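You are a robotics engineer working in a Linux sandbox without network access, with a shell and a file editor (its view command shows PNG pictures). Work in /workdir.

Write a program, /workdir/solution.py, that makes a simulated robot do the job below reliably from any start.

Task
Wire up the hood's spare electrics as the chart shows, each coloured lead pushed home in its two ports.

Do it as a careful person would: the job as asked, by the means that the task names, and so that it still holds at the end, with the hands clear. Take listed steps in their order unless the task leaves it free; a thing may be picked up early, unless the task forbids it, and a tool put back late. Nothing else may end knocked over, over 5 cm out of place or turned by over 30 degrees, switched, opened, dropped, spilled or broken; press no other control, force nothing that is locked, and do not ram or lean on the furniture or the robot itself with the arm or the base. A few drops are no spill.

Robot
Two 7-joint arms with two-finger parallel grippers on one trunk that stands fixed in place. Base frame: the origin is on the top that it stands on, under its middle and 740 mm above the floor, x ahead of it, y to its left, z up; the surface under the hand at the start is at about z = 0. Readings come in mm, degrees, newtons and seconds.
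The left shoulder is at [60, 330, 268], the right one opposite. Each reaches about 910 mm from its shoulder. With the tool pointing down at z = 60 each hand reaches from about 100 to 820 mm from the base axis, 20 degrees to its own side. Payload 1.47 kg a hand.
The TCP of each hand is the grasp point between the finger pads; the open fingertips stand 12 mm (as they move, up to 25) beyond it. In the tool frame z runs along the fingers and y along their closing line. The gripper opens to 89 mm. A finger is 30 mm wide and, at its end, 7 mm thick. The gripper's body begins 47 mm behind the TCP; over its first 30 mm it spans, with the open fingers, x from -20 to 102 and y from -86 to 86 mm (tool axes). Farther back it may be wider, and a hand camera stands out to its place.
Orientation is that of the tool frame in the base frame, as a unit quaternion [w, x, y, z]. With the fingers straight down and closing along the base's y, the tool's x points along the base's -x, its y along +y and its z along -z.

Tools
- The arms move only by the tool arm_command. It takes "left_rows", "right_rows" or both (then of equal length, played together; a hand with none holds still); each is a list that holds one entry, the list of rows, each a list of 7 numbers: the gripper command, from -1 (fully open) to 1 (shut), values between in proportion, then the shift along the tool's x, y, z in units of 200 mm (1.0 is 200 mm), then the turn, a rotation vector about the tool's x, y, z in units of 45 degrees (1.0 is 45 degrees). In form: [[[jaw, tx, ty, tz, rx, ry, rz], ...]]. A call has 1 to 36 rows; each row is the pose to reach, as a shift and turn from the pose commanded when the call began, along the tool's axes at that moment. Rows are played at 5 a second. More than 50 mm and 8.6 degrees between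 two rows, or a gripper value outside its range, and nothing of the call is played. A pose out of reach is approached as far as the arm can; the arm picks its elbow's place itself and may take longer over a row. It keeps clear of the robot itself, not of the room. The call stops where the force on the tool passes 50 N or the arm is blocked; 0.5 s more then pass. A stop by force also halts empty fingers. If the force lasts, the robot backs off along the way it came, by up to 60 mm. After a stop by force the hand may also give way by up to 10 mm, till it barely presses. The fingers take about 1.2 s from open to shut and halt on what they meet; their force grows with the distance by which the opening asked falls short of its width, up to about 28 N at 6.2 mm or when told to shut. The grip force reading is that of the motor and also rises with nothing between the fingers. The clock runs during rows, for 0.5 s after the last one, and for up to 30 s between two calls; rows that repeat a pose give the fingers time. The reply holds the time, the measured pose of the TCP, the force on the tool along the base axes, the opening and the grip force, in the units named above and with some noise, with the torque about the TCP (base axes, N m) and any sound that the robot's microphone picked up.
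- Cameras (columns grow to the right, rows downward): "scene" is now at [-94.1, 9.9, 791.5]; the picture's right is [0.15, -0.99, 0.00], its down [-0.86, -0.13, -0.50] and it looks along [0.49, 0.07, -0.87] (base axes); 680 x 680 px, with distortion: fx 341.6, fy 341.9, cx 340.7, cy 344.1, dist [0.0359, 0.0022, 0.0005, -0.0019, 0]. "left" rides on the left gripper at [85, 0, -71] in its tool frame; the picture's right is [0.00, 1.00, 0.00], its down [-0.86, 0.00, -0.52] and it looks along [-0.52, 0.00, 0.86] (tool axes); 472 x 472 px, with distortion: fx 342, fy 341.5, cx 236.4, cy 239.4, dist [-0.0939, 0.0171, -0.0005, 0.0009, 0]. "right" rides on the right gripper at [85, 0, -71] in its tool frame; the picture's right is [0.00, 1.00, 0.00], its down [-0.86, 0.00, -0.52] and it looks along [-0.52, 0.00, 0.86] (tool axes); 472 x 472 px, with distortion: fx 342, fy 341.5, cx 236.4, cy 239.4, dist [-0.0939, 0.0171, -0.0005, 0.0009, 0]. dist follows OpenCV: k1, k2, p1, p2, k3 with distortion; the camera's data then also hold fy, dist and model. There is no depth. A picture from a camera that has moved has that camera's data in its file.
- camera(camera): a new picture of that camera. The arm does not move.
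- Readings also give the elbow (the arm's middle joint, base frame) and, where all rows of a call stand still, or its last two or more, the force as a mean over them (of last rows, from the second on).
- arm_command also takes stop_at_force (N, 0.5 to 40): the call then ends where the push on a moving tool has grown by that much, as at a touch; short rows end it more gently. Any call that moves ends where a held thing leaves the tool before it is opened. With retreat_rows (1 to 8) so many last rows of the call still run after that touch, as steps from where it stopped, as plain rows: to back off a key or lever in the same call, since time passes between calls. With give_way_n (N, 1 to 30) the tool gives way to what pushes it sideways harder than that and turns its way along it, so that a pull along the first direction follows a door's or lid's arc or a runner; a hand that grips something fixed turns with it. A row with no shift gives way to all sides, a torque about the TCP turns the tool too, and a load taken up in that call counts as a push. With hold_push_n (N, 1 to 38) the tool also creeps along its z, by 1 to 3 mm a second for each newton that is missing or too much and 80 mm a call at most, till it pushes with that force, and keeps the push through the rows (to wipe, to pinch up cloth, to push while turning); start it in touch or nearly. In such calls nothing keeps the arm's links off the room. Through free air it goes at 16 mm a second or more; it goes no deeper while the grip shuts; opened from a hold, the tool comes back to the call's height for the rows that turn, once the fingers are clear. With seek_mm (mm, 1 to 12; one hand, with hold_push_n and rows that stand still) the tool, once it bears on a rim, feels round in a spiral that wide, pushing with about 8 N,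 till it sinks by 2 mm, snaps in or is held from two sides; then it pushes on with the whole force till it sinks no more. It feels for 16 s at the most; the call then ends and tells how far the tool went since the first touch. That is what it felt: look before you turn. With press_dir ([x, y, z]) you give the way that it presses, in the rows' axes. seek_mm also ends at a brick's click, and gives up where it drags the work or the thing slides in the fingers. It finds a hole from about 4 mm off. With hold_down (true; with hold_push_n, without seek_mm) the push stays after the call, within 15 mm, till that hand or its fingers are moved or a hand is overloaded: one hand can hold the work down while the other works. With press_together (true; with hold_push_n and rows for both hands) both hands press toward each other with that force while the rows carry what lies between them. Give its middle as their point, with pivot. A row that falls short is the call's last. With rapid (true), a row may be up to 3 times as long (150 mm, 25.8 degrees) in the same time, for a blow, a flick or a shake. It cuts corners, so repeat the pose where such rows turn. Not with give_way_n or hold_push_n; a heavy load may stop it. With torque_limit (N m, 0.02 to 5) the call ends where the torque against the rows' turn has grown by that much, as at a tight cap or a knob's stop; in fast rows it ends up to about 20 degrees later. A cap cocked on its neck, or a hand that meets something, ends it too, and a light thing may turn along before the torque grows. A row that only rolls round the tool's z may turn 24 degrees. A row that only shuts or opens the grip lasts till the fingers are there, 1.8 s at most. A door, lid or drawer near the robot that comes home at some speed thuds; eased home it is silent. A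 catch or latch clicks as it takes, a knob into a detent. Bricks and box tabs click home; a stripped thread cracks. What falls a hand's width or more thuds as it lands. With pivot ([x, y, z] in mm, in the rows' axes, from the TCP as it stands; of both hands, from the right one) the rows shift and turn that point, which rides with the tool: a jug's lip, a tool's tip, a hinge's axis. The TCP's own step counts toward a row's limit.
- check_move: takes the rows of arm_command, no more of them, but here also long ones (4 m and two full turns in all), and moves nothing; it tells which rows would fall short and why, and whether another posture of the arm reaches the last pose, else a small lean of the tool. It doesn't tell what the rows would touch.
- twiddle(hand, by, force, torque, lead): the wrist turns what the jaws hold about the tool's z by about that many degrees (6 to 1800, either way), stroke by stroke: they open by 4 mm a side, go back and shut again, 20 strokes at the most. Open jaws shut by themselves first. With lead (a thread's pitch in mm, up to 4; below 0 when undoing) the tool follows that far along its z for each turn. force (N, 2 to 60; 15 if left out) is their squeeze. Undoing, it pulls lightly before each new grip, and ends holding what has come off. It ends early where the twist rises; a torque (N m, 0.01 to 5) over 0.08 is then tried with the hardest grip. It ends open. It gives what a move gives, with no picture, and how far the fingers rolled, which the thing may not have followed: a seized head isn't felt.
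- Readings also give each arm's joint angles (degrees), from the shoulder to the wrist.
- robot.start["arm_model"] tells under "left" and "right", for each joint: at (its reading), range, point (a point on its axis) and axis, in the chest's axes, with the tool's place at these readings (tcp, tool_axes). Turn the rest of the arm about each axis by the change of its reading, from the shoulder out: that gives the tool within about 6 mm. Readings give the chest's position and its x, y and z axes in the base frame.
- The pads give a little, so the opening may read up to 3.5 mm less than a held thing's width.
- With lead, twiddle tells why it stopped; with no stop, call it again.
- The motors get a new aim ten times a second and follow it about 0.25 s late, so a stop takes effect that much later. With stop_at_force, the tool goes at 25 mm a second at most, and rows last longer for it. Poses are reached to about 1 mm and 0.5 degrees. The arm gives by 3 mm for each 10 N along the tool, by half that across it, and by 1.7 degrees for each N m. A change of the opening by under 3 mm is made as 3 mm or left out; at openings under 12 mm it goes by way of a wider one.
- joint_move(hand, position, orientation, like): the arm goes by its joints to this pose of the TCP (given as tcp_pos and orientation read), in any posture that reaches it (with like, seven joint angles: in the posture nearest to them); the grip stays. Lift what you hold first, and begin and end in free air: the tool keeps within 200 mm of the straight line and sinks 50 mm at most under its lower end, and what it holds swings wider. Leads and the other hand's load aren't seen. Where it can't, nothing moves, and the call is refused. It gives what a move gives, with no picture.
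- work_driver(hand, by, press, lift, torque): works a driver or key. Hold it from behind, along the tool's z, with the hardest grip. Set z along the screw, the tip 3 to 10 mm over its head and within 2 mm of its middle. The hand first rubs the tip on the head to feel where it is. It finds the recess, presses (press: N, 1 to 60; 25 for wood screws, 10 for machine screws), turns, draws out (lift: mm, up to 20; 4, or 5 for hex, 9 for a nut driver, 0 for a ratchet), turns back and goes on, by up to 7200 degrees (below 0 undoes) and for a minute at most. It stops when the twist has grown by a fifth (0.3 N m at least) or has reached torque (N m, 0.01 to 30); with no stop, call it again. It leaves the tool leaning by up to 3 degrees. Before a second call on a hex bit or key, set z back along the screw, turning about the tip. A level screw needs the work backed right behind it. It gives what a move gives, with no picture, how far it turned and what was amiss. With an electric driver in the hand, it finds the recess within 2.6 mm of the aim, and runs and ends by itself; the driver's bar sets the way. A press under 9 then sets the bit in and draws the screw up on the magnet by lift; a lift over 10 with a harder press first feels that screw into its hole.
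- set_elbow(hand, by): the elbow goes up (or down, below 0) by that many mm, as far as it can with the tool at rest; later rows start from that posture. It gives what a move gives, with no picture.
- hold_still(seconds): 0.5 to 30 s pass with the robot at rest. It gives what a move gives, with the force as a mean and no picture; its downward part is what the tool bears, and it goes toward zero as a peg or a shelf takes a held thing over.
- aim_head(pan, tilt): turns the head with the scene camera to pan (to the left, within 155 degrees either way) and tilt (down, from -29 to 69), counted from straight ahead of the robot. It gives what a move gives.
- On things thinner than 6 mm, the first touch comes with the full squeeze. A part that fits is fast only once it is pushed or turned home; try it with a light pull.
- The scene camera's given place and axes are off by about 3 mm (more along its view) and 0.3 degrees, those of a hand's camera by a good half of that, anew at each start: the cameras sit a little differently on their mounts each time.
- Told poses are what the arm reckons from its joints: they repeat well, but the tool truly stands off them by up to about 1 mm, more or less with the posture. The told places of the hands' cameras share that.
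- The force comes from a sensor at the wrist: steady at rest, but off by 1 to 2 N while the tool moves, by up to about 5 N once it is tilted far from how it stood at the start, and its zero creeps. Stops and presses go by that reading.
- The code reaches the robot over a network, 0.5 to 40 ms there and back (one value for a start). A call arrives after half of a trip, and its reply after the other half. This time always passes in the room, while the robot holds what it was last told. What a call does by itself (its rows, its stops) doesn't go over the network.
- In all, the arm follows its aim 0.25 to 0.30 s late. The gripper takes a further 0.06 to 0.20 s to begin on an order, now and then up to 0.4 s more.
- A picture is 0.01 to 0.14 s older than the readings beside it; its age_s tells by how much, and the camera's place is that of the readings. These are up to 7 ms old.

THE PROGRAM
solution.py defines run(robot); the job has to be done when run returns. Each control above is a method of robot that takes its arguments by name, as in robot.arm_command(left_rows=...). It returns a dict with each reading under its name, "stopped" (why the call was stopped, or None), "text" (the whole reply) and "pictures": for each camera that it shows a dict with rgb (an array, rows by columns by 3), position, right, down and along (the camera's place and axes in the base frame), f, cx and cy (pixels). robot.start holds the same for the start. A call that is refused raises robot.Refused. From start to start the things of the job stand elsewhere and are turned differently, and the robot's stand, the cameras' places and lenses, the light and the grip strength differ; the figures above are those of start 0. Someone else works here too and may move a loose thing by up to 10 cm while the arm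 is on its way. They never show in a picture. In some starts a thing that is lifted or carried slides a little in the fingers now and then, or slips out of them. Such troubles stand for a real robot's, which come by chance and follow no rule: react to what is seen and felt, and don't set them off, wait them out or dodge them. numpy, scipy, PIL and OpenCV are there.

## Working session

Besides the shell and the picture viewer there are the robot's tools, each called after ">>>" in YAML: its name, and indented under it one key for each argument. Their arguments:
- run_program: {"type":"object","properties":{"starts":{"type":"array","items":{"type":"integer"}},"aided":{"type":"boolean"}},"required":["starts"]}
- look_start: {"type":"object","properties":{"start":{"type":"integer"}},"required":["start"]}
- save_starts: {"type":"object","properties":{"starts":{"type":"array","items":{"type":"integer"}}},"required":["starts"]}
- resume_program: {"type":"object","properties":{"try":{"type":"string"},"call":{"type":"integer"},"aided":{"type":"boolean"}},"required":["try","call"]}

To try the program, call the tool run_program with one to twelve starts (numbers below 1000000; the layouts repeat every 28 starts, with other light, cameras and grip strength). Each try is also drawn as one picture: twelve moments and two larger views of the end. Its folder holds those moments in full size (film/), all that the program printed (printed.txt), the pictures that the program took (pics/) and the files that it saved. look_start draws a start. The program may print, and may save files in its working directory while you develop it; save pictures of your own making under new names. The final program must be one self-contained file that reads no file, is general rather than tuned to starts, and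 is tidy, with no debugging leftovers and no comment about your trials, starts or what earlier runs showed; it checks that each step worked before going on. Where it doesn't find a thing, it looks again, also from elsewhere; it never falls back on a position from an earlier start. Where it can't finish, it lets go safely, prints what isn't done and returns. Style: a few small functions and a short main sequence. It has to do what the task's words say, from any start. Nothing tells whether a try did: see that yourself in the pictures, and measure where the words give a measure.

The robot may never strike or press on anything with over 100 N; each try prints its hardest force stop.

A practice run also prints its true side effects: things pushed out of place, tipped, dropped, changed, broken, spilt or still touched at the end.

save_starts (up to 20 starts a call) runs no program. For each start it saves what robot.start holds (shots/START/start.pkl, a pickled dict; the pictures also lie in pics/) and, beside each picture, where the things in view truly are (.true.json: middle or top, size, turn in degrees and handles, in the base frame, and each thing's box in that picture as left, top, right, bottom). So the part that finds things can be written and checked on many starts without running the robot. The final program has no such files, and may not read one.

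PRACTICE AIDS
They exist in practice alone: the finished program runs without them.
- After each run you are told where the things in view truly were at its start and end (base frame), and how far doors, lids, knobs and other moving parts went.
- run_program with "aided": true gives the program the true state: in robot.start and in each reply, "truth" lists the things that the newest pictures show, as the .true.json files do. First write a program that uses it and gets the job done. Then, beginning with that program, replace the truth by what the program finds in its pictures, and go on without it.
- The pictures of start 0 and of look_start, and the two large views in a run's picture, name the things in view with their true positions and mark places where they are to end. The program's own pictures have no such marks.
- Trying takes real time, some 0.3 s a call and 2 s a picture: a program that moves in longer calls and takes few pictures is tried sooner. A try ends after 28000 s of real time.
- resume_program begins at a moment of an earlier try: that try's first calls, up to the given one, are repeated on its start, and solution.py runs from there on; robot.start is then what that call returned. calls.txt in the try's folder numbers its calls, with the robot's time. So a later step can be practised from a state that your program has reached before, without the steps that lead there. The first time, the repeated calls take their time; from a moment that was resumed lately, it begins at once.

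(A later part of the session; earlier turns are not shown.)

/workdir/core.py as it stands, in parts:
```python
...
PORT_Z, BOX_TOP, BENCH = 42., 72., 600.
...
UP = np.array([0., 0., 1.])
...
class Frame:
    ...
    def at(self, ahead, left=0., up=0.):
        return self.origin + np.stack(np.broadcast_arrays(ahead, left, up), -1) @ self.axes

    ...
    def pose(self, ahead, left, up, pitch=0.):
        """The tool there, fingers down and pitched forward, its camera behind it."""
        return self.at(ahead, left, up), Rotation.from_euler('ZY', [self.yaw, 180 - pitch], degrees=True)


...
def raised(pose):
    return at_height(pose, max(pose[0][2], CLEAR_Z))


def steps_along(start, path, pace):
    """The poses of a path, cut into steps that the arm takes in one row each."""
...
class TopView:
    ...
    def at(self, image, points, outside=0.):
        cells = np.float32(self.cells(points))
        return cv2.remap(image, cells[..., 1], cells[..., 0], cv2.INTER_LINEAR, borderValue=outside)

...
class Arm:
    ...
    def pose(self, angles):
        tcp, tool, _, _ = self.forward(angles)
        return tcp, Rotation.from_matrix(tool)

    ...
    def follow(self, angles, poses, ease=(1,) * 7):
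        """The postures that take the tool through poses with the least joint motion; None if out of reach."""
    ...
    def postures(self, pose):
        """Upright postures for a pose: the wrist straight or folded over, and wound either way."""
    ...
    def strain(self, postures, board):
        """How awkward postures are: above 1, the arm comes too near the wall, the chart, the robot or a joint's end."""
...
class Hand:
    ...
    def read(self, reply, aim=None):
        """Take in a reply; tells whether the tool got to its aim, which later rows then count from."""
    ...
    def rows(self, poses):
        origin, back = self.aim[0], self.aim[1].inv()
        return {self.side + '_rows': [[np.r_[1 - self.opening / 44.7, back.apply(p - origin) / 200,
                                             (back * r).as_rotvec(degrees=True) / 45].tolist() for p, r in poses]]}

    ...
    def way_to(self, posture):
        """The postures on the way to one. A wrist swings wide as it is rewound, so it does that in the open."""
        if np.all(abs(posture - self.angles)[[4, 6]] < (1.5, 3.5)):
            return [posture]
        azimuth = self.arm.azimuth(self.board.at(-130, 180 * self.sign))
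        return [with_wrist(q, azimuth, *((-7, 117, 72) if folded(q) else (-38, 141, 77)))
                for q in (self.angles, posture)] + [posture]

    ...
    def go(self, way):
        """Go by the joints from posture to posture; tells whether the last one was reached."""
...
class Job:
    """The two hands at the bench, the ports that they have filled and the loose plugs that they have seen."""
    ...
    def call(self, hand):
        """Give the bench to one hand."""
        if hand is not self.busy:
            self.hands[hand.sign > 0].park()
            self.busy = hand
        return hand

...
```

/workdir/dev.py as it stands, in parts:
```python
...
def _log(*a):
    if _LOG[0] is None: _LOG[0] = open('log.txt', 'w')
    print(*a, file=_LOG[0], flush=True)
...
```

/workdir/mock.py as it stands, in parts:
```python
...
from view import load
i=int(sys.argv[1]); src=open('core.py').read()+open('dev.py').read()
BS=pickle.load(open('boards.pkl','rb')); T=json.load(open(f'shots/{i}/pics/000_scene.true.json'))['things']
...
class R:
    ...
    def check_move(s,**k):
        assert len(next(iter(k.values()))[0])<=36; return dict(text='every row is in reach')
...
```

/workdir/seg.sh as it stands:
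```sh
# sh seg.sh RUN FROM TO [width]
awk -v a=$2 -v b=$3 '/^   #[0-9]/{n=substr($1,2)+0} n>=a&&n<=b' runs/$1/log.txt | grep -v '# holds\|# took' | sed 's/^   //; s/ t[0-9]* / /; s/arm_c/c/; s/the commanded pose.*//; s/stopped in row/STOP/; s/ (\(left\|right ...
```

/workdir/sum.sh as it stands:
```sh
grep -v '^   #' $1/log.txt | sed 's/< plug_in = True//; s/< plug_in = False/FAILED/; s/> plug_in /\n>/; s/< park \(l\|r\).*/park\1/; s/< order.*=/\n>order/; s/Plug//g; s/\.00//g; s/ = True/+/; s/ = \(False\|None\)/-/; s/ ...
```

```bash
cd /workdir && ls runs/016_start112 runs/016_start112/film | head -60; ls runs | head -30; for s in 119 36 137; do echo == $s; sh sum.sh runs/016_start$s 900; done
```

```text
runs/016_start112:
calls.txt
film
film.png
log.txt
pics
printed.txt
solution.py
view001.pkl
view002.pkl
view003.pkl
view004.pkl
view005.pkl
view006.pkl
view007.pkl
view008.pkl
view009.pkl
view010.pkl
view011.pkl
view012.pkl
view013.pkl
view014.pkl
view015.pkl
view016.pkl
view017.pkl
view018.pkl
view019.pkl
view020.pkl
view021.pkl
view022.pkl
view023.pkl
view024.pkl
view025.pkl
view026.pkl
view027.pkl
view028.pkl
view029.pkl
view030.pkl
view031.pkl
view032.pkl
view033.pkl
view034.pkl
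view035.pkl
view036.pkl
view037.pkl
view038.pkl
view039.pkl

runs/016_start112/film:
00_0s.png
01_38s.png
02_83s.png
03_130s.png
04_200s.png
05_278s.png
06_396s.png
07_551s.png
08_773s.png
09_910s.png
10_1064s.png
002_start1
004_start0
005_start0
006_start0
008_start1
008_start18
008_start21
008_start5
009_start18
009_start6
010_start6
011_start0
011_start18
011_start2
011_start21
011_start5
011_start6
012_start28
012_start29
012_start31
012_start34
012_start46
012_start53
013_start6
013_start8
014_start56
014_start57
014_start58
014_start60
014_start61
== 119
 
>order (pink purple blue brown green) 
> pink v3 ((-61,200 y-8) (-67,164 y-9 s0.87)) lgrasp+ push205+ 
> pink v4 ((-54,154 y-0)) B9+0:19 lgrasp+ push75+ 
> purple v5 ((-58,305 y-7) (-63,270 y-7 s0.86)) lgrasp+ push235+ 
> purple v6 ((-55,308 y12)) lgrasp+ push15+ 
> blue v7 ((-65,125 y6) (-61,89 y5 s0.87)) lgrasp+ push135+s 
> blue v8 ((-26,83 y7 s0.71)) DRAW#141 lgrasp+ pop ELBOW#151 off 126 push330+ ->((-250,180 y0 s1)) v9 ((-223,191 y-110)) lgrasp+ push135+s 
> brown v10 ((-144,159 y-21) (-130,219 y-16 s0.82)) B9+60:30 lgrasp+ STOP10#189 v11 ((-145,159 y-21) (-143,226 y-15 s0.82)) B9+60:39 lgrasp+ STOP10#204 pop v12 ((-144,229 y-10) (-144,159 y-19 s0.85)) B9+0:41 lgrasp+ push360+s 
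> brown v13 ((-148,149 y-50)) DRAW#231 lgrasp+ pop push360+ ->((-220,180 y0 s1)) v14 ((-170,192 y-76)) DRAW#251 lgrasp+ pop push360+ ->((-220,120 y0 s1)) v15 ((-192,73 y-79)) lgrasp+ push105+ 
> green v16 ((-189,340 y32) (-204,355 y14 s0.89)) LAY40#289 rgrasp+ v17 C44+0:1->(F(-220,180 y0) F(-220,-0 y0) 440) v18 ((-224,48 y-29)) rgrasp+ push45+(seek#323) 
> green v19 ((-220,195 y74)) lgrasp+ push300+s 
>order (yellow white orange black red) 
> yellow v22 ((-69,-190 y1) (-69,-155 y-0 s0.84)) rgrasp+ push-135+ 
> yellow v23 ((-59,-197 y-14)) rgrasp+ push-325+ 
> white v24 ((-89,-75 y13) (-81,-110 y12 s0.85)) rgrasp+ push-45+ 
> white v25 ((-67,-119 y-18)) rgrasp+ push-205+ 
> orange v26 ((-48,-297 y0) (-47,-261 y-0 s0.81)) rgrasp+ push-235+s 
> orange v27 ((-23,-284 y-20 s0.76)) DRAW#456 rgrasp+ pop push-235+ ->((-220,-30 y0 s1)) v28 ((-184,-90 y117)) DRAW#476 rgrasp+ pop push-235+s ->((-220,30 y0 s1)) v29 ((-195,-28 y126 s0.74)) B9+24:38 rgrasp+ push-15-(seek#511) rgrasp-#517 press-15- NOTFOUND NOTFOUND DRAW#613 rgrasp+ pop STOP10#623 push-235+s ->((-250,-0 y0 s1)) NOTFOUND NOTFOUND DRAW#720 rgrasp+ pop STOP10#730 push-235+s ->((-220,90 y0 s1)) NOTFOUND NOTFOUND DRAW#829 rgrasp+ pop STOP10#839 push-235-(seek#848) rgrasp-#854 press-235- ->((-250,-60 y0 s1)) NOTFOUND v93 ((-25,8 y7 s0.52)) LAY160#925 v94 none LAY300#929 v95 none FAILED 
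> black v99 ((-134,-286 y3 s0.73) (-117,-263 y-9 s0.60)) B9+24:21 rgrasp+ push-295+s 
> black v100 ((-92,-228 y35)) rgrasp+ push-75+s 
> red v101 ((-68,8 y12) (-71,45 y10 s0.82)) rgrasp+ push-105+ 
> red v102 ((-83,38 y43 s0.76)) rgrasp+ push-265+s 
> check -2.25 -2.25 -1.25 inf -1.25 -1.5 -2.5 -1.75 -0.5 -3.5 -2.25 -1.25 -0.5 -1.5 -0.5 -2.0 -2.0 -2.0 inf -1.25 lgrasp-#1054 press330- lgrasp+ press-15+ < check- 
>order (blue) 
> blue v109 ((-153,377 y68)) lgrasp+ push330+ 
>order (orange) 
> orange v113 ((-21,-218 y33 s0.66)) DRAW#1118 rgrasp+ STOP10#1125 STOP10#1126 STOP10#1127 ->((-220,-30 y0 s1)) NOTFOUND NOTFOUND FAILED
> check -1.25 -2.0 -2.0 inf -1.0 -1.75 -2.75 -1.75 -0.75 -3.75 -2.25 -1.25 -1.25 -1.25 -1.5 -2.5 -2.5 -1.5 -1.75 -1.5 lgrasp+ press-15+ < check- 
>order () 
>order (orange) 
> orange NOTFOUND DRAW#1335 rgrasp+ STOP10#1344 STOP10#1345 STOP10#1346 ->((-220,-30 y0 s1)) v156 ((-21,-218 y33 s0.65)) LAY40#1370 v157 none LAY300#1374 v158 none FAILED
> check -0.75 -2.75 -0.75 inf -0.75 -0.75 -1.75 -1.75 -0.75 -2.75 -2.5 -1.5 -0.5 -1.5 -1.5 -1.25 -2.25 -1.25 -1.25 -1.25 lgrasp+ press-15+ lgrasp-#1411 press15- lgrasp+ press235+ rgrasp+ press-295+ < check- real 3906 s 
 plain
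 t2769 
== 36
 
>order (purple blue brown pink green) 
> purple v3 ((-65,315 y-22) (-78,281 y-22 s0.86)) rgrasp+ push235+s 
> purple v4 ((-25,307 y9)) DRAW#70 rgrasp+ pop push15-(seek#90) ->((-220,-180 y0 s1)) v5 ((-176,-204 y-29) (-212,-143 y-83 s0.86)) rgrasp+ push15+ v6 ((-174,-200 y-62)) rgrasp+ push235+(seek#132) 
> blue v7 ((-57,75 y0) (-62,109 y9 s0.88)) rgrasp+ push135+ 
> blue v8 ((-45,70 y-15)) CHECK#162 lgrasp+ push330+ 
> brown v9 ((-100,173 y12)) LAY40#183 rgrasp+ v10 C84+0:2->(F(-220,-30 y0) F(-250,-210 y0) 440) v11 ((-196,-84 y-54)) rgrasp+ push105+s 
> brown v12 ((-187,-202 y-86)) DRAW#226 rgrasp+ pop push105+ ->((-220,-30 y0 s1)) v13 ((-212,-29 y-90)) CHECK#251 B9+24:27 lgrasp+ push360-(seek#266) v14 ((-213,18 y-88)) CHECK#281 lgrasp+ STOP10#289 v15 ((-214,54 y-85)) CHECK#302 B9+24:28 lgrasp+ STOP10#310 v16 ((-224,94 y-78)) DRAW#319 lgrasp+ pop push105+ ->((-250,-0 y0 s1)) v17 ((-230,9 y-78)) CHECK#347 CHECK#349 DRAW#349 rgrasp+ pop push105+s ->((-250,90 y0 s1)) v19 ((-212,9 y-64)) CHECK#378 CHECK#380 DRAW#380 CHECK#382 none CHECK#384 CHECK#386 DRAW#386 CHECK#388 none FAILED 
> pink v20 ((-140,109 y-2 s0.70) (-140,121 y-10 s0.70)) LAY40#392 rgrasp+ v21 C74+0:1->(F(-220,-90 y0) F(-250,-240 y0) 440) v22 ((-198,-141 y-96)) B9+24:39 rgrasp-#419 v23 ((-200,-141 y-103)) B9+36:40 rgrasp+ push75+(seek#439) 
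> pink v24 ((-240,-218 y-118)) rgrasp+ push205+ 
> green v25 ((-82,390 y-14) (-73,425 y-15 s0.91)) lgrasp+ push300+ 
> green v26 ((-59,427 y38)) DRAW#498 rgrasp+ pop push300+s ->((-220,90 y0 s1)) v27 ((-213,129 y-98)) B9+60:29 rgrasp+ push45+s 
>order (white black yellow red orange) 
> white v30 ((-49,-102 y-16) (-63,-131 y-30 s0.76)) rgrasp+ push-45+ 
> white v31 ((-58,-134 y-12)) rgrasp+ push-205+ 
> black v32 ((-163,-266 y-12) (-156,-230 y-19 s0.84)) rgrasp+ push-295+ 
> black v33 ((-115,-198 y48)) rgrasp+ push-75+s 
> yellow v34 ((-153,-99 y14) (-156,-153 y5 s0.78)) B9+36:28 rgrasp+ STOP10#635 v35 ((-166,-107 y0) (-169,-148 y4 s0.85)) B9+36:23 rgrasp+ push-325+ 
> yellow v36 ((-168,-117 y-8)) B9+36:24 rgrasp+ push-135+s 
> red v37 ((-66,2 y28) (-55,-31 y30 s0.84)) rgrasp+ push-105+ 
> red v38 ((-55,-31 y33)) DRAW#698 rgrasp+ pop push-105+ ->((-250,-270 y0 s1)) v43 ((-135,-75 y47)) DRAW#738 rgrasp+ pop push-105+ ->((-250,-210 y0 s1)) v48 ((-150,-70 y57)) DRAW#782 rgrasp+ pop push-265+ ->((-220,-150 y0 s1)) v53 ((-139,-76 y56)) B9+36:43 rgrasp+ push-105+s 
> orange v54 ((-175,-366 y13) (-183,-330 y13 s0.79)) rgrasp+ push-235+ 
> orange v55 ((-149,-381 y-66)) rgrasp+ push-15+ 
> check -1.75 -0.75 -1.75 -2.75 0.25 -0.25 -1.25 -0.25 0.75 -2.25 -1.5 1.25 0.25 -1.5 0.25 -0.5 -1.5 -1.25 -0.5 inf rgrasp+ press-205+ < check- 
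>order (brown) 
> brown v62 ((-236,43 y-82)) CHECK#929 DRAW#929 lgrasp+ pop push105+ ->((-220,-30 y0 s1)) v67 ((-41,97 y44 s0.75)) DRAW#969 lgrasp+ pop push105+ ->((-220,30 y0 s1)) v74 ((-141,-61 y-41)) lgrasp+ push360-(seek#1034) v75 ((-171,-35 y-35)) CHECK#1049 CHECK#1051 DRAW#1051 lgrasp+ pop push105+ ->((-250,-0 y0 s1)) v76 ((-207,34 y127)) DRAW#1074 rgrasp+ pop push105+ ->((-250,60 y0 s1)) v77 ((-207,71 y109)) DRAW#1096 rgrasp+ pop push105+ ->((-220,90 y0 s1)) v78 ((-187,91 y90)) DRAW#1116 rgrasp+ pop push105+ ->((-220,-30 y0 s1)) v79 ((-187,8 y140)) DRAW#1136 rgrasp+ pop ELBOW#1144 off 147 push105+ ->((-250,-0 y0 s1)) FAILED 
>order ()
> check -1.75 -0.75 -1.75 -1.75 -0.75 -0.75 -0.75 -0.5 1.25 -0.5 -1.75 0.25 -0.5 0.25 0.25 -0.5 -1.25 -0.5 -0.5 inf lgrasp+ press-45+ < check- 
>order (brown) 
> brown v86 ((-204,29 y131)) DRAW#1196 rgrasp+ pop push105+ ->((-220,-30 y0 s1)) v87 ((-186,7 y139)) DRAW#1216 rgrasp+ pop push105+ ->((-220,30 y0 s1)) v88 ((-189,44 y108)) DRAW#1236 rgrasp+ pop ELBOW#1244 off 145 push105+ ->((-250,-0 y0 s1)) v89 ((-206,28 y129)) DRAW#1256 rgrasp+ pop push105+ ->((-250,60 y0 s1)) v90 ((-207,69 y109)) DRAW#1276 rgrasp+ pop push105+ ->((-220,-30 y0 s1)) v91 ((-190,13 y140)) DRAW#1296 rgrasp+ pop push105+ ->((-220,90 y0 s1)) v92 ((-188,90 y90)) DRAW#1316 rgrasp+ pop ELBOW#1324 off 144 push105+ ->((-250,-0 y0 s1)) v93 ((-206,28 y129)) DRAW#1336 rgrasp+ pop push105+ ->((-250,60 y0 s1)) FAILED 
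>order ()
> check -1.75 -1.0 -2.0 -1.0 -1.0 -1.0 -2.0 -0.25 0.75 -2.0 -1.5 -0.5 0.25 0.5 0.25 -1.25 -2.25 -1.25 -1.25 inf lgrasp+ press-45+ < check- real 5430 s 
 plain
   #64 joint_move REFUSED it found no way there; nothing moved
   #464 joint_move REFUSED it found no way there; nothing moved
   #489 joint_move REFUSED it found no way there; nothing moved
   #492 joint_move REFUSED it found no way there; nothing moved
   #1031 t2442 L arm_c1 [-23.3, 360.0, 68.5] y-0 w12.1 F[-1, 0, 0] j[26, 147, 168, 170, -33, 110] el527 the left tool went since the first touch: [6.4, 6.5, 4.4] | stopped in row 1 (left hand): the arm was blocked (arm near the robot's body); the com
 t3464 
== 137
 
>order (brown pink purple green blue) 
> brown v3 ((-72,217 y31) (-54,186 y31 s0.86)) lgrasp+ push105+ 
> brown v4 ((-72,217 y32)) lgrasp+ push360+s 
> pink v5 ((-104,128 y17) (-98,94 y11 s0.89)) lgrasp+ push75+s 
> pink v6 ((-88,148 y36)) B9+24:19 lgrasp+ push205+s 
> purple v7 ((-83,275 y27) (-99,306 y27 s0.76)) B9+0:29 lgrasp+ push235+s 
> purple v8 ((-88,322 y32 s0.73)) CHECK#139 B9+60:29 rgrasp+ push15+ 
> green v9 ((-41,407 y-6) (-45,372 y-5 s0.91)) B9+24:17 lgrasp-#163 v10 ((-41,407 y-6) (-44,371 y-5 s0.90)) lgrasp+ push300+ 
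> green v11 ((-35,367 y40)) DRAW#188 lgrasp+ pop push300+s ->((-220,60 y0 s1)) v12 ((-198,97 y-93)) B9+36:23 lgrasp+ push45+ 
> blue v13 ((-103,15 y4) (-105,50 y4 s0.90)) B9+48:34 lgrasp+ push135+ 
> blue v14 ((-110,10 y-50)) lgrasp+ push330+s 
>order (white yellow black red orange) 
> white v17 ((-68,-104 y14) (-59,-139 y14 s0.83)) rgrasp+ push-45+s 
> white v18 ((-57,-141 y-22 s0.79)) rgrasp+ push-205+ 
> yellow v19 ((-159,-193 y-11) (-153,-157 y-10 s0.85)) B9+36:18 rgrasp+ push-135+s 
> yellow v20 ((-172,-194 y-13)) rgrasp+ LEANT#347 push-325+s LEANT#348 LEANT#349 
> black v21 ((-46,-210 y-24) (-63,-243 y-27 s0.82)) rgrasp+ push-295+ 
> black v23 ((-21,-201 y-0)) DRAW#377 rgrasp+ pop push-295+ ->((-220,-90 y0 s1)) v24 ((-186,-82 y75)) B9+60:33 rgrasp+ push-75+s 
> red v25 ((-103,-24 y5)) rgrasp+ push-105+s 
> red v27 ((-84,-67 y18)) DRAW#439 rgrasp+ pop push-265+ ->((-220,-90 y0 s1)) v28 ((-202,-110 y104)) B9+36:20 rgrasp+ push-105+ 
> orange v29 ((-65,-413 y11) (-71,-378 y10 s0.81)) rgrasp+ push-235+s 
> orange v30 ((-60,-408 y-42)) rgrasp+ push-15+s 
> check -1.75 -1.75 -1.75 -1.75 -0.75 -2.5 -2.5 -2.75 -0.5 -2.5 -1.5 -0.5 -1.25 -1.5 -1.25 -1.75 -2.0 -1.75 -0.75 -0.75 lgrasp+ press-45+ < check- real 1702 s 
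 plain
   #347 t697 R arm_c1 [-17.3, -326.1, 65.4] y1 w11.9 F[-2, 4, -5] j[-51, -104, 122, 126, -65, 54] el-494 the right tool went since the first touch: [14.2, -0.4, 0.8] | the right forearm leant on something, up to 57 N | heard: snap | hardest press of 
   #348 t699 R arm_c1 [-16.9, -326.6, 65.9] y1 w22.1 F[-1, -1, 0] j[-51, -104, 122, 126, -65, 54] el-494 the right forearm leant on something, up to 29 N | hardest press of base, trunk or arm so far: 54 N
   #349 t700 R arm_c2 [-28.5, -326.2, 64.9] y1 w22.1 F[-1, -1, -1] j[-50, -103, 125, 126, -64, 55] el-496 the right forearm leant on something, up to 11 N | hardest press of base, trunk or arm so far: 54 N
 t1112 
```

```bash
cd /workdir && sh seg.sh 016_start137 330 352 200; echo; sh seg.sh 016_start119 495 522 200
```

```text
#330 R c2 [-26.3,-136.1,64.5] y-0 w21.8 F[-1,-1,0] j[51,66,108,134,-63,71] el-356 
#331 R c3 [-26.1,-136.2,107.1] y-0 w21.8 F[-1,0,0] j[48,70,106,138,-67,69] el-361 
#332 R c2 [-25.9,-136.2,170.1] y-0 w21.8 F[-1,0,-1] j[44,75,102,143,-74,66] el-363 
< plug_in = True
> plug_in  yellow
#333 R joint [-116.8,-189.3,179.9] y0 w21.8 F[-1,0,0] j[26,79,120,164,-68,50] el-384 
#335 R c1 [-116.6,-189.0,180.0] y0 w21.8 F[-1,0,0] j[26,79,120,164,-68,50] el-384 
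find v20 (Plug(-172,-194 y-13 s0.88))
#337 R joint [-180.4,-191.9,169.9] y-13 w21.8 F[0,-1,-1] j[-15,-27,141,171,-53,65] el-377 
#339 R c3 [-180.7,-192.6,79.4] y-13 w21.8 F[0,-1,-1] j[-3,-55,147,175,-35,60] el-321 
#340 R c15 [-180.8,-192.3,28.4] y-13 w21.8 F[-1,0,-1] j[-18,-104,151,143,-29,98] el-333 
#341 R c1 [-180.7,-192.4,28.4] y-13 w11.9 F[-1,0,0] j[-18,-104,151,143,-29,98] el-333 
rgrasp+
#342 R c7 [-180.5,-192.1,28.4] y-13 w11.9 F[0,0,0] j[-18,-104,151,143,-29,98] el-333 STOP 4: F; 
#343 R c8 [-194.8,-189.4,91.5] y-13 w11.9 F[-1,0,-1] j[-21,-69,150,151,-42,93] el-383 
#344 R c27 [-39.0,-325.5,64.1] y-0 w11.6 F[-1,-1,-1] j[-43,-98,135,124,-54,61] el-493 
#345 R c9 [-34.7,-325.8,63.8] y-0 w11.6 F[-1,-1,-1] j[-44,-99,134,124,-55,61] el-493 STOP 6: F; 
#346 R c1 [-34.7,-325.8,63.9] y-0 w11.6 F[-1,-1,-1] j[-44,-99,134,124,-55,61] el-493 
LEANT#347
#347 R c1 [-17.3,-326.1,65.4] y1 w11.9 F[-2,4,-5] j[-51,-104,122,126,-65,54] el-494 went: [14.2,-0.4,0.8] | the right forearm leant on something,up to 57 N | heard: snap | hardest press of base,trunk 
# pushed grip_z 28.4 dz 1.3 calls 3 end [-19.2,-325.6,65.4]
push-325+s
LEANT#348
#348 R c1 [-16.9,-326.6,65.9] y1 w22.1 F[-1,-1,0] j[-51,-104,122,126,-65,54] el-494 the right forearm leant on something,up to 29 N | hardest press of base,trunk or arm so far: 54 N
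LEANT#349
#349 R c2 [-28.5,-326.2,64.9] y1 w22.1 F[-1,-1,-1] j[-50,-103,125,126,-64,55] el-496 the right forearm leant on something,up to 11 N | hardest press of base,trunk or arm so far: 54 N
#350 R c3 [-28.0,-326.6,107.2] y1 w22.1 F[-1,0,-1] j[-48,-97,123,131,-68,52] el-497 hardest press of base,trunk or arm so far: 54 N
#351 R c2 [-28.7,-326.6,170.1] y1 w22.1 F[-1,0,0] j[-45,-89,119,137,-76,49] el-496 hardest press of base,trunk or arm so far: 54 N
< plug_in = True
> plug_in  black
#352 R joint [-19.3,-232.8,179.5] y0 w22.1 F[-1,0,0] j[27,39,101,170,-73,28] el-351 hardest press of base,trunk or arm so far: 54 N

#496 R c1 [-177.9,30.3,180.4] y0 w21.8 F[1,0,1] j[19,-2,105,-168,-69,36] el-140 
find v29 (Plug(-195,-28 y126 s0.74))
#498 R joint [-175.6,-54.9,169.6] y125 w21.8 F[1,0,1] j[10,-95,128,-167,-54,-102] el-168 
B9+24:38
#500 R c3 [-175.6,-55.4,79.5] y125 w21.8 F[1,0,1] j[22,-71,135,-149,-43,-121] el-109 
#501 R c21 [-189.5,-35.5,28.6] y125 w21.8 F[1,0,1] j[27,-59,137,-140,-36,-126] el-83 
#502 R c1 [-189.6,-35.5,28.6] y126 w12.2 F[1,0,1] j[26,-59,137,-140,-36,-126] el-84 
rgrasp+
#503 R c7 [-189.3,-35.3,28.4] y126 w11.5 F[1,0,2] j[26,-58,137,-140,-36,-126] el-84 STOP 6: F; 
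#504 R c10 [-167.9,-67.7,91.7] y125 w11.5 F[1,0,1] j[18,-73,135,-155,-42,-118] el-130 
#505 R c22 [-43.2,-16.6,64.8] y-0 w12.2 F[0,0,0] j[61,-77,109,-114,-70,-21] el11 
#506 R c9 [-35.3,-16.2,64.9] y-0 w11.5 F[0,0,1] j[62,-76,107,-114,-70,-21] el9 STOP 8: F; 
#507 R c1 [-35.3,-16.2,64.9] y-0 w11.5 F[0,0,0] j[62,-76,107,-114,-70,-21] el9 
#508 R c1 [-24.4,-15.3,59.5] y-1 w11.5 F[-15,1,2] j[66,-70,93,-118,-79,-16] el-4 went: [10.4,1.1,-5.6]
#509 R c14 [-18.2,-15.0,57.2] y-0 w11.5 F[-1,0,1] j[67,-70,90,-118,-81,-15] el-8 STOP 8: F; 
#510 R c1 [-18.2,-15.0,57.2] y-0 w11.5 F[0,0,1] j[67,-70,90,-118,-81,-15] el-8 
#511 R c1 [-17.7,-14.9,60.8] y-1 w12.2 F[-8,-9,0] j[64,-68,90,-119,-79,-14] el-14 went: [0.4,0.1,3.8]
# pushed grip_z 28.4 dz -4.0 calls 6 end [-15.8,-14.3,60.8]
push-15-(seek#511)
#512 R c1 [-16.5,-11.6,64.9] y-1 w21.8 F[-3,-2,-1] j[63,-67,91,-118,-79,-16] el-18 
#513 R c3 [-27.5,-10.9,66.6] y-1 w22.1 F[1,-1,1] j[61,-68,95,-118,-78,-16] el-14 
#514 R c3 [-27.3,-12.7,113.0] y-1 w22.1 F[1,0,1] j[58,-70,93,-122,-82,-14] el-22 
#515 R c2 [-28.7,-15.5,175.6] y-1 w22.1 F[1,0,1] j[50,-69,89,-130,-85,-8] el-45 
#516 R c2 [-24.7,-14.5,110.3] y-0 w22.1 F[1,0,1] j[48,-69,102,-128,-66,-13] el-32 
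#517 R c11 [-24.4,-12.2,67.8] y-0 w22.1 F[0,0,1] j[51,-64,104,-124,-62,-15] el-26 
#518 R c1 [-24.0,-12.3,70.6] y-0 w0.0 F[-1,-2,7] j[51,-65,104,-125,-62,-14] el-26 
#519 R c1 [-21.5,-8.9,76.6] y-1 w22.1 F[1,0,1] j[49,-64,104,-124,-61,-16] el-33 
#520 R c2 [-29.6,-8.5,76.3] y-1 w22.1 F[1,0,1] j[48,-65,106,-124,-60,-16] el-33 
#521 R c2 [-29.9,-10.1,113.1] y-1 w22.1 F[1,0,1] j[46,-69,105,-126,-65,-14] el-36 
#522 R c2 [-30.3,-12.7,176.6] y-1 w22.1 F[1,0,1] j[42,-74,100,-132,-72,-10] el-49 
rgrasp-#517
press-15-
```

```bash
cd /workdir && python lv.py both 119:27,28,29,30 && echo ok
```

```text
ok
```

```bash
cd /workdir && for d in runs/016_start*; do grep -A3 'since the first touch' $d/log.txt | grep '^   #[0-9]' | sed 's/^   //; s/ t[0-9]* / /; s/arm_c/c/; s/the commanded pose.*/CP/; s/stopped in row/STOP/; s/ (\(left\|right\) hand)//; s/the \(left\|right\) tool went since the first touch/went/; s/, /,/g; s/ j\[.*el[-0-9]*//' | grep -A1 went | grep -v '^--' | cut -c1-130; done | head -70
```

```text
#470 R c1 [-23.4,-234.4,64.9] y-0 w12.0 F[-10,-4,7] went: [1.8,0.2,0.1]
#471 R c11 [-14.2,-234.3,62.0] y-0 w12.0 F[-31,-4,6] heard: snap
#577 R c1 [-24.6,-14.8,66.7] y1 w11.6 F[-5,8,-12] went: [2.4,0.5,1.5]
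#578 R c11 [-13.8,-15.3,73.3] y1 w0.0 F[-1,0,1]d thing left the tool; CP
#122 L c1 [-27.0,74.6,71.3] y-0 w11.5 F[-6,1,-2] left hand out of reach,approached as far as the arm can: row 1 (row 1: joint 6 at
#123 L c3 [-44.0,75.8,64.9] y-0 w11.5 F[0,0,-1] 
#161 L c1 [-26.0,74.6,70.2] y-0 w11.9 F[-9,-1,-2] left hand out of reach,approached as far as the arm can: row 1 (row 1: the arm i
#162 L c13 [-26.0,75.0,70.2] y-1 w11.9 F[-9,-4,-2] left hand out of reach,approached as far as the arm can: row 2 (row 2: joint 6 
#164 L c1 [-26.5,74.5,70.3] y-0 w11.9 F[-10,3,0] left hand out of reach,approached as far as the arm can: row 1 (row 1: the arm is
#165 L c3 [-42.2,74.3,64.5] y1 w11.9 F[1,0,0] 
#322 R c1 [-24.9,45.7,62.7] y0 w12.2 F[-6,-2,-2] went: [1.6,1.2,0.2]
#323 R c9 [-17.1,46.0,62.4] y0 w12.2 F[-24,-7,5] heard: snap
#508 R c1 [-24.4,-15.3,59.5] y-1 w11.5 F[-15,1,2] went: [10.4,1.1,-5.6]
#509 R c14 [-18.2,-15.0,57.2] y-0 w11.5 F[-1,0,1] STOP 8: the force on the tool changed by as much as was asked; CP
#511 R c1 [-17.7,-14.9,60.8] y-1 w12.2 F[-8,-9,0] went: [0.4,0.1,3.8]
#512 R c1 [-16.5,-11.6,64.9] y-1 w21.8 F[-3,-2,-1] 
#845 R c1 [-20.0,-229.5,58.7] y0 w11.5 F[-6,-4,-2] went: [1.0,4.7,-2.6]
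#846 R c9 [-18.0,-229.3,58.3] y0 w11.5 F[-2,-2,2] STOP 8: the force on the tool changed by as much as was asked; CP
#848 R c1 [-17.9,-235.7,51.1] y0 w11.5 F[-9,-2,14] went: [-0.1,-6.6,-7.5]
#849 R c1 [-17.7,-240.8,39.5] y0 w21.8 F[-5,1,2] 
#1026 R c1 [-28.7,-264.9,64.6] y1 w12.2 F[-8,7,-2] went: [3.0,0.3,0.2]
#1027 R c11 [-16.6,-264.9,63.6] y0 w12.2 F[-25,6,-1] heard: snap
#153 L c1 [-25.4,206.3,64.6] y-1 w12.0 F[-6,-2,-5] went: [3.0,1.8,0.0]
#154 L c11 [-14.2,206.0,64.4] y-1 w12.0 F[-26,-1,0] heard: snap
#173 L c1 [-25.2,235.8,64.3] y-1 w12.0 F[-6,2,-5] went: [2.9,1.3,-0.8]
#174 L c11 [-14.3,235.8,64.8] y-1 w12.0 F[-29,4,2] heard: snap
#389 R c1 [-17.3,-293.7,63.1] y-0 w12.0 F[-11,5,3] went: [1.5,0.6,-0.5]
#390 R c9 [-15.2,-293.7,63.1] y0 w12.0 F[-1,2,0] STOP 7: the force on the tool changed by as much as was asked; CP
#419 R c1 [-27.2,-72.9,64.6] y0 w12.0 F[-6,4,-2] went: [2.1,1.1,0.9]
#420 R c11 [-16.9,-72.8,63.7] y0 w12.0 F[-27,1,1] heard: snap
#347 R c1 [-17.3,-326.1,65.4] y1 w11.9 F[-2,4,-5] went: [14.2,-0.4,0.8] | the right forearm leant on something,up to 57 N | heard:
#408 R c1 [-13.8,-76.0,65.1] y0 w11.9 F[-2,0,-1]d from two sides; CP
#87 R c1 [-27.3,15.3,63.4] y-1 w12.1 F[-10,3,2] right hand out of reach,approached as far as the arm can: row 1 (row 1: joint 1 at
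#88 R c8 [-26.9,15.1,63.4] y-1 w12.1 F[-12,4,2] right hand out of reach,approached as far as the arm can: row 2 (row 2: joint 1 at
#90 R c1 [-27.9,15.8,64.0] y-2 w12.1 F[-7,4,1] right hand out of reach,approached as far as the arm can: row 1 (row 1: joint 1 at 
#91 R c3 [-48.2,15.7,62.7] y-1 w12.1 F[0,0,0] 
#131 R c1 [-22.9,236.5,63.2] y0 w11.7 F[-6,6,-5] went: [0.0,1.5,-0.7]
#132 R c9 [-15.5,236.9,62.5] y-0 w11.7 F[-28,0,1] heard: snap
#266 L c1 [-20.8,360.2,61.4] y0 w11.7 F[-5,-5,9] left hand out of reach,approached as far as the arm can: row 1 (row 1: the arm wo
#267 L c4 [-45.4,364.6,58.6] y-0 w12.1 F[0,0,0] 
#438 R c1 [-21.5,76.0,62.9] y-0 w11.7 F[-5,3,-10] went: [0.5,1.0,0.5]
#439 R c9 [-15.8,76.0,63.2] y-0 w11.7 F[0,0,-2] heard: snap | STOP 9: the force on the tool changed by as much as was asked; CP
#1031 L c1 [-23.3,360.0,68.5] y-0 w12.1 F[-1,0,0] went: [6.4,6.5,4.4] | STOP 1: the arm was blocked (arm near the robot's body); C
#1032 L c8 [-22.7,360.1,68.6] y-0 w12.1 F[-2,0,-1] STOP 5: the force on the tool changed by as much as was asked; CP
#1034 L c1 [-20.7,360.1,68.2] y0 w11.7 F[-22,0,6] left hand out of reach,approached as far as the arm can: row 1 (row 1: the arm w
#1035 L c4 [-39.7,360.4,63.8] y-0 w11.7 F[0,0,0] 
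```

View /workdir/v/a.png

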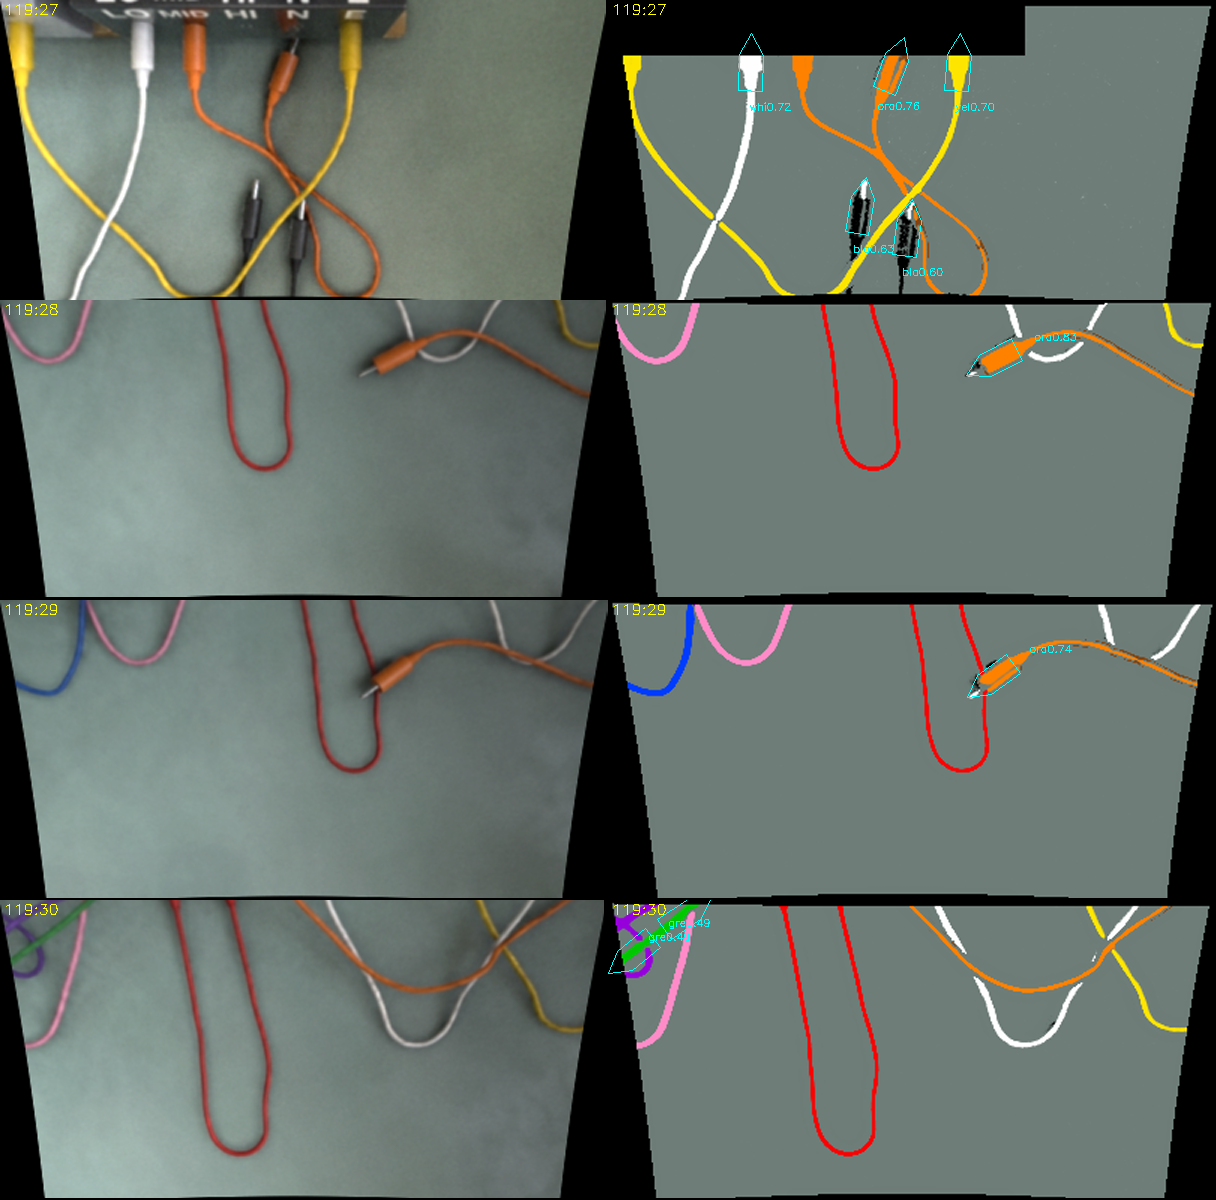

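```bash
cd /workdir
grep -B2 '# check' runs/016_start36/log.txt | grep -v '^--\|^CHECK' | cut -c1-330 | head -24; cat t12.py; sed -n 1,30p t11.py
```

```text
   #161 t384 R joint [-54.0, 71.6, 170.4] y-15 w21.4 F[0, 0, -1] j[-8, 1, 135, 0, 52, -157] el19 
   # check right hand would fall short: row 7 (row 7: the arm would meet the other arm; short by 5.0 mm and 0.0 degrees; another posture of the arm reaches the last pose)
   #250 t630 L joint [-212.1, -20.0, 169.3] y-90 w21.8 F[0, 0, 0] j[59, 22, 39, 160, -84, 32] el224 
   # check left hand would fall short: row 7 (row 7: the arm would meet the robot's body; short by 8.0 mm and 2.0 degrees; another posture of the arm reaches the last pose)
   #280 t730 L joint [-212.7, 26.6, 168.9] y-88 w21.4 F[0, 0, 0] j[43, 23, 68, 164, -72, 39] el259 
   # check left hand would fall short: row 7 (row 7: the arm would meet the robot's body; short by 8.0 mm and 2.0 degrees; another posture of the arm reaches the last pose)
   #301 t791 L joint [-216.4, 63.8, 170.1] y-85 w21.4 F[0, 0, 0] j[35, 23, 80, 166, -67, 44] el285 
   # check left hand would fall short: row 7 (row 7: the arm would meet the robot's body; short by 10.0 mm and 2.0 degrees; another posture of the arm reaches the last pose)
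   #346 t930 L joint [-232.6, 18.2, 169.6] y-78 w21.4 F[0, 0, 0] j[48, 21, 59, 164, -76, 49] el250 
   # check left hand would fall short: row 7 (row 7: the arm would meet the robot's body; short by 10.0 mm and 2.0 degrees; another posture of the arm reaches the last pose)
   #348 t931 L joint [-236.7, 41.4, 169.9] y-78 w21.4 F[0, 0, 0] j[42, 22, 68, 164, -72, 52] el266 
   # check left hand would fall short: row 7 (row 7: the arm would meet the robot's body; short by 12.0 mm and 3.0 degrees; another posture of the arm reaches the last pose)
   #377 t1015 L joint [-225.5, 38.1, 171.1] y-64 w21.4 F[0, 0, 0] j[42, 22, 69, 165, -72, 64] el265 
   # check left hand would fall short: row 7 (row 7: joint 5 at its end (1 is at the shoulder); short by 128.0 mm and 23.0 degrees; another posture of the arm reaches the last pose)
   #379 t1016 L joint [-230.6, 49.0, 170.6] y-64 w21.4 F[0, 0, 0] j[40, 22, 72, 165, -70, 66] el272 
   # check left hand would fall short: row 7 (row 7: the arm would meet the robot's body; short by 11.0 mm and 2.0 degrees; another posture of the arm reaches the last pose)
   #381 t1027 L joint [-20.2, 104.3, 169.7] y0 w21.4 F[0, 0, 0] j[16, 21, 108, 174, -57, 101] el354 
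   # check left hand would fall short: row 3 (row 3: the arm would meet the robot's body; short by 8.0 mm and 0.0 degrees; another posture of the arm reaches the last pose)
   #383 t1030 L joint [-226.0, 38.4, 170.8] y-64 w21.4 F[0, 0, 0] j[41, 21, 70, 166, -71, 64] el267 
   # check left hand would fall short: row 7 (row 7: joint 5 at its end (1 is at the shoulder); short by 128.0 mm and 23.0 degrees; another posture of the arm reaches the last pose)
   #385 t1031 L joint [-230.8, 49.0, 170.8] y-64 w21.4 F[0, 0, 0] j[40, 21, 73, 166, -70, 65] el273 
   # check left hand would fall short: row 7 (row 7: the arm would meet the robot's body; short by 11.0 mm and 2.0 degrees; another posture of the arm reaches the last pose)
   #387 t1042 L joint [-20.1, 104.0, 169.9] y0 w21.4 F[0, 0, 0] j[15, 21, 109, 174, -57, 101] el355 
   # check left hand would fall short: row 3 (row 3: the arm would meet the robot's body; short by 8.0 mm and 0.0 degrees; another posture of the arm reaches the last pose)
from t11 import *
def terms(self, postures, board):
        tcp, tool, places, _ = map(np.array, zip(*map(self.forward, postures)))
        elbow = places[:, 3]
        parts = np.array([*np.linspace(elbow, places[:, 5], 4), places[:, 6], tcp, tcp + tool @ (70, 0, -70)])
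        radii = np.array([105, 90, 75, 65, 55, 30, 40])[:, None]
        ahead, left, up = np.moveaxis(board.local(parts), -1, 0)
        pole, other, own = (norm((parts - self.base * side)[..., :2], axis=-1) for side in (0, (1, -1, 1), 1))
        g=dict(chart=np.maximum(110 + .36 * up - ahead, abs(left) - 300)-radii,pole=pole-25-radii,other=other-80-radii,wall=left + BENCH - np.array([110, 115, 120, 125, 90, 60, 60])[:, None],own=own[-2:]-112,j4=(171-np.degrees(np.abs(postures)[:,3]))*6,j7=(167-np.degrees(np.abs(postures)[:,6]))*3)
        sideways = np.cross(UP, tcp - self.base)
        swing = abs(np.sum((elbow - self.base) * sideways, -1)) / norm(sideways, axis=-1)
        g['swing']=290-swing
        return ' '.join('%s:%.0f@%d/%d'%(k,v.min(),v.argmin()%len(postures),len(postures)) for k,v in g.items() if v.min()<0)
def why(J,path):
    top=raised(path[0])
    for h in J.hands:
        for q in h.arm.postures(top):
            st=steps_along(top,[*path,raised(path[-1])],45); al=h.arm.follow(q,st)
            if al: r=terms(h.arm,al,J.board) or 'OK'
            else:
                k=next(k for k in range(1,len(st)+1) if not h.arm.follow(q,st[:k])); r='reach %d/%d %s %s'%(k,len(st),J.board.local(st[k-1][0]).round(),np.degrees((h.arm.follow(q,st[:k-1]) or [q])[-1]).round())
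            print('  ',h.side,np.degrees(q).round().astype(int),r)
if __name__=='__main__':
  for i,port,pt,goal in ((0,330,(-220,60),135),(0,-325,(-220,-90),-135),(2,-235,(-220,60),-15),(18,-105,(-220,150),-105)):
    J=job(i); B=J.board; print(i,port)
    why(J,[port_pose(B,port,-1),B.pose(-70,port,CLEAR_Z),hanging_over(Frame(B.at(*pt),B.yaw)),*way_to_port(B,goal)])
import core,pickle,sys,time
from core import *
from view import load
core.camera_error=lambda *a:np.zeros(3)
BS=pickle.load(open('boards.pkl','rb'))
CH=dict(blue=[330,135],brown=[360,105],pink=[205,75],green=[300,45],purple=[235,15],orange=[-15,-235],white=[-45,-205],black=[-75,-295],red=[-105,-265],yellow=[-135,-325])
def job(i):
    class R: start=load(i)
    core.find_board=lambda r:Frame(*BS[i]); J=Job(R); J.chart=CH
    for h in J.hands: h.angles=with_wrist(h.angles,0,-45,98,88)
    return J
if __name__=='__main__':
  for i in map(int,sys.argv[1:]):
    J=job(i); out=[]; t=time.time()
    for c,ports in CH.items():
        for port in ports:
            J.filled={k:[] for k in TONES}; J.filled[c]=[port]; n=[0]; res=['%d:NONE'%port]
            def send(*path):
                n[0]+=1; h=next(J.able(*path),None)
                if h:
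                    a=J.board.local(path[2][0])*(len(path)>5); res[0]='%d:%s%s%d(%.0f,%.0f)>%.0f'%(port,h.side[0],'F'*int(folded(h.plan(*path)[0][-1])),n[0],a[0]-35,a[1],J.board.local(path[-1][0])[1]); raise Stuck
            J.send=send
            try: J.draw_out(c)
            except Stuck: pass
            out.append(res[0])
    print(i,J.board.origin[:2].round(),'%.0fs'%(time.time()-t),' '.join(out))
```

View /workdir/runs/016_start36/film.png

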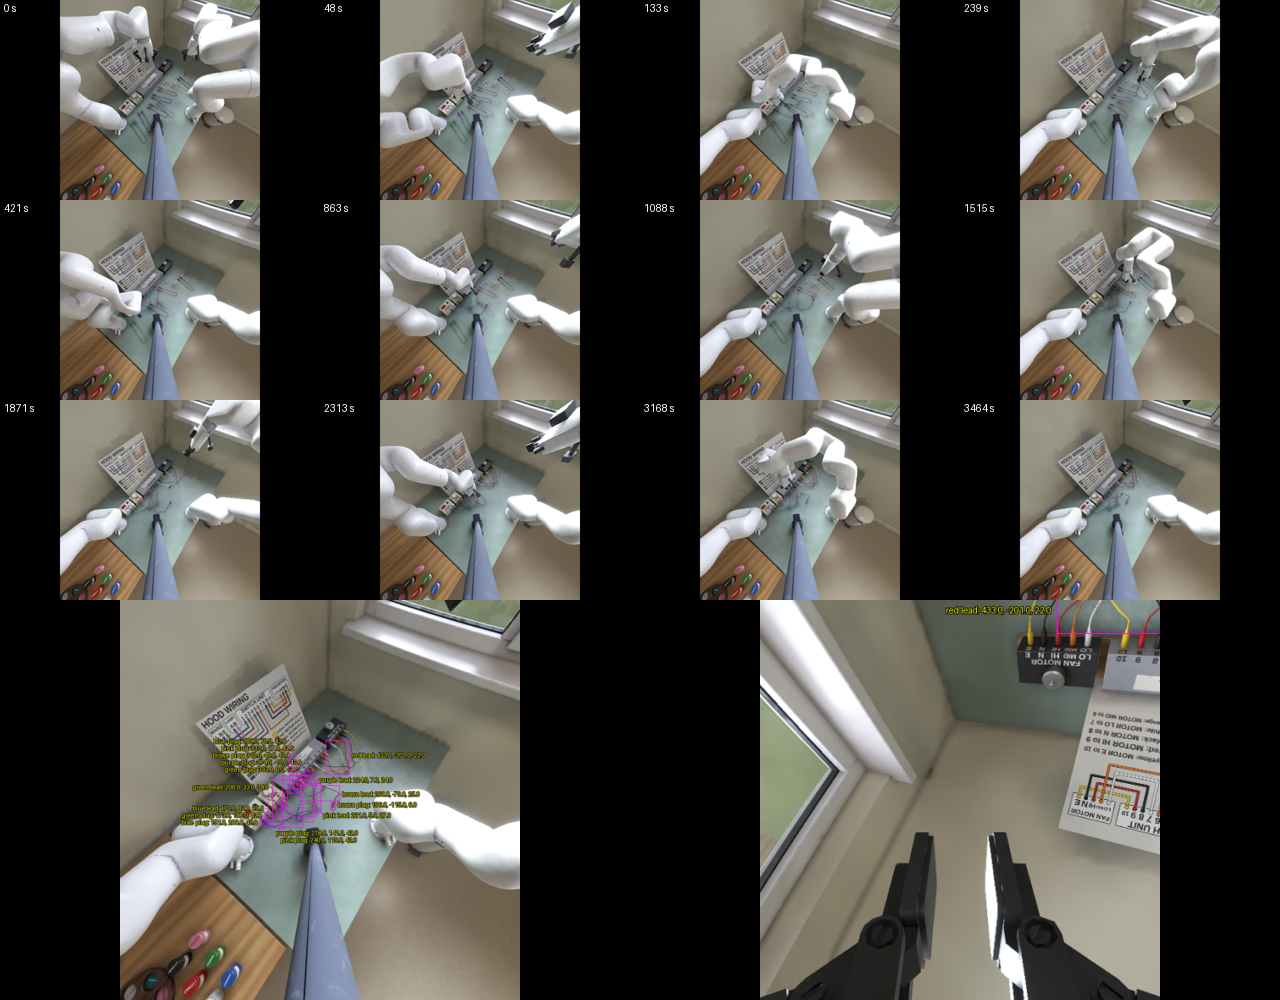

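```bash
cd /workdir && cat > exp.py <<'E'

def lean_pose(board, port, gap, roll, up=0):
    lean = Rotation.from_rotvec(roll * board.axes[0], degrees=True)
    return board.at(-gap - 21, port, PORT_Z + up) + lean.apply(UP * 22.5), lean * board.pose(0, 0, 0)[1]
def _run(robot):
    job = Job(robot)
    for hand in job.hands:
        job.call(hand)
        for roll in (12, 18, 24):
            path = [lean_pose(job.board, 360, 34, roll, 56), lean_pose(job.board, 360, 26, roll), lean_pose(job.board, 360, -10, roll)]
            top = raised(path[0]); top = (top[0] - 50 * job.board.axes[1], top[1])
            for q in hand.arm.postures(top):
                al = hand.arm.follow(q, steps_along(top, path, 45))
                if not al: _log('X', hand.side, roll, np.degrees(q).round(), 'no reach'); continue
                st = hand.arm.strain(al, job.board)
                if abs(np.degrees(al)[:, 3]).max() > 172 or abs(np.degrees(al)[:, 6]).max() > 170 or q[4] < -1.6: _log('X', hand.side, roll, np.degrees(al[-1]).round(), 'limits'); continue
                ok = hand.go(hand.way_to(q))
                t = robot.check_move(**hand.rows(path))['text'] if ok else 'not there'
                _log('X', hand.side, roll, np.degrees(al[-1]).round(), 'strain %.2f' % st, t[:200])
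E
cat core.py dev.py exp.py > solution.py; python - <<'E'
import re
src=open('/workdir/mock.py').read().replace("open('dev.py').read()","open('dev.py').read()+open('exp.py').read()")
open('/workdir/mockx.py','w').write(src)
E
python mockx.py 8; grep '^X\|Error' /tmp/mock8/log.txt
```

```text
X left 12 [   9.  -89.   66.  180.   59.   98. -127.] limits
X left 12 [-47.  23. 111. 161. 154. -42. 134.] strain 0.87 every row is in reach
X left 12 [  20.   -6.   29.  160. -174.  -38.   88.] limits
X left 18 [ 41. -45.  14. 180.  12.  63. -93.] limits
X left 18 [-26.  10.  81. 155. 170. -42. 110.] strain 0.83 every row is in reach
X left 18 [  98.    3.  -49.  155. -175.  -41.   88.] limits
X left 24 [ 52. -33.  -2. 175.   1.  62. -85.] limits
X left 24 [-14.  23.  73. 151. 159. -48. 124.] strain 0.79 every row is in reach
X left 24 [  70.   10.  -22.  150. -174.  -45.   87.] limits
X right 12 [  75.   27.    6.  112.   13.   35. -155.] strain 0.93 every row is in reach
X right 12 [ 64.  58.  33.  61. 159. -59.  45.] strain 1.51 every row is in reach
X right 12 [  78.   55.   -1.   61. -168.  -58.   27.] limits
X right 18 [  72.   26.    8.  115.   23.   31. -165.] strain 0.90 every row is in reach
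X right 18 [ 58.  56.  35.  69. 164. -52.  41.] strain 0.96 every row is in reach
X right 18 [  73.   51.    2.   69. -162.  -52.   19.] limits
X right 24 [  62.   26.   17.  118.   29.   27. -173.] limits
X right 24 [ 48.  57.  46.  75. 158. -47.  42.] strain 0.75 every row is in reach
X right 24 [  68.   49.    4.   75. -155.  -48.   10.] limits
```

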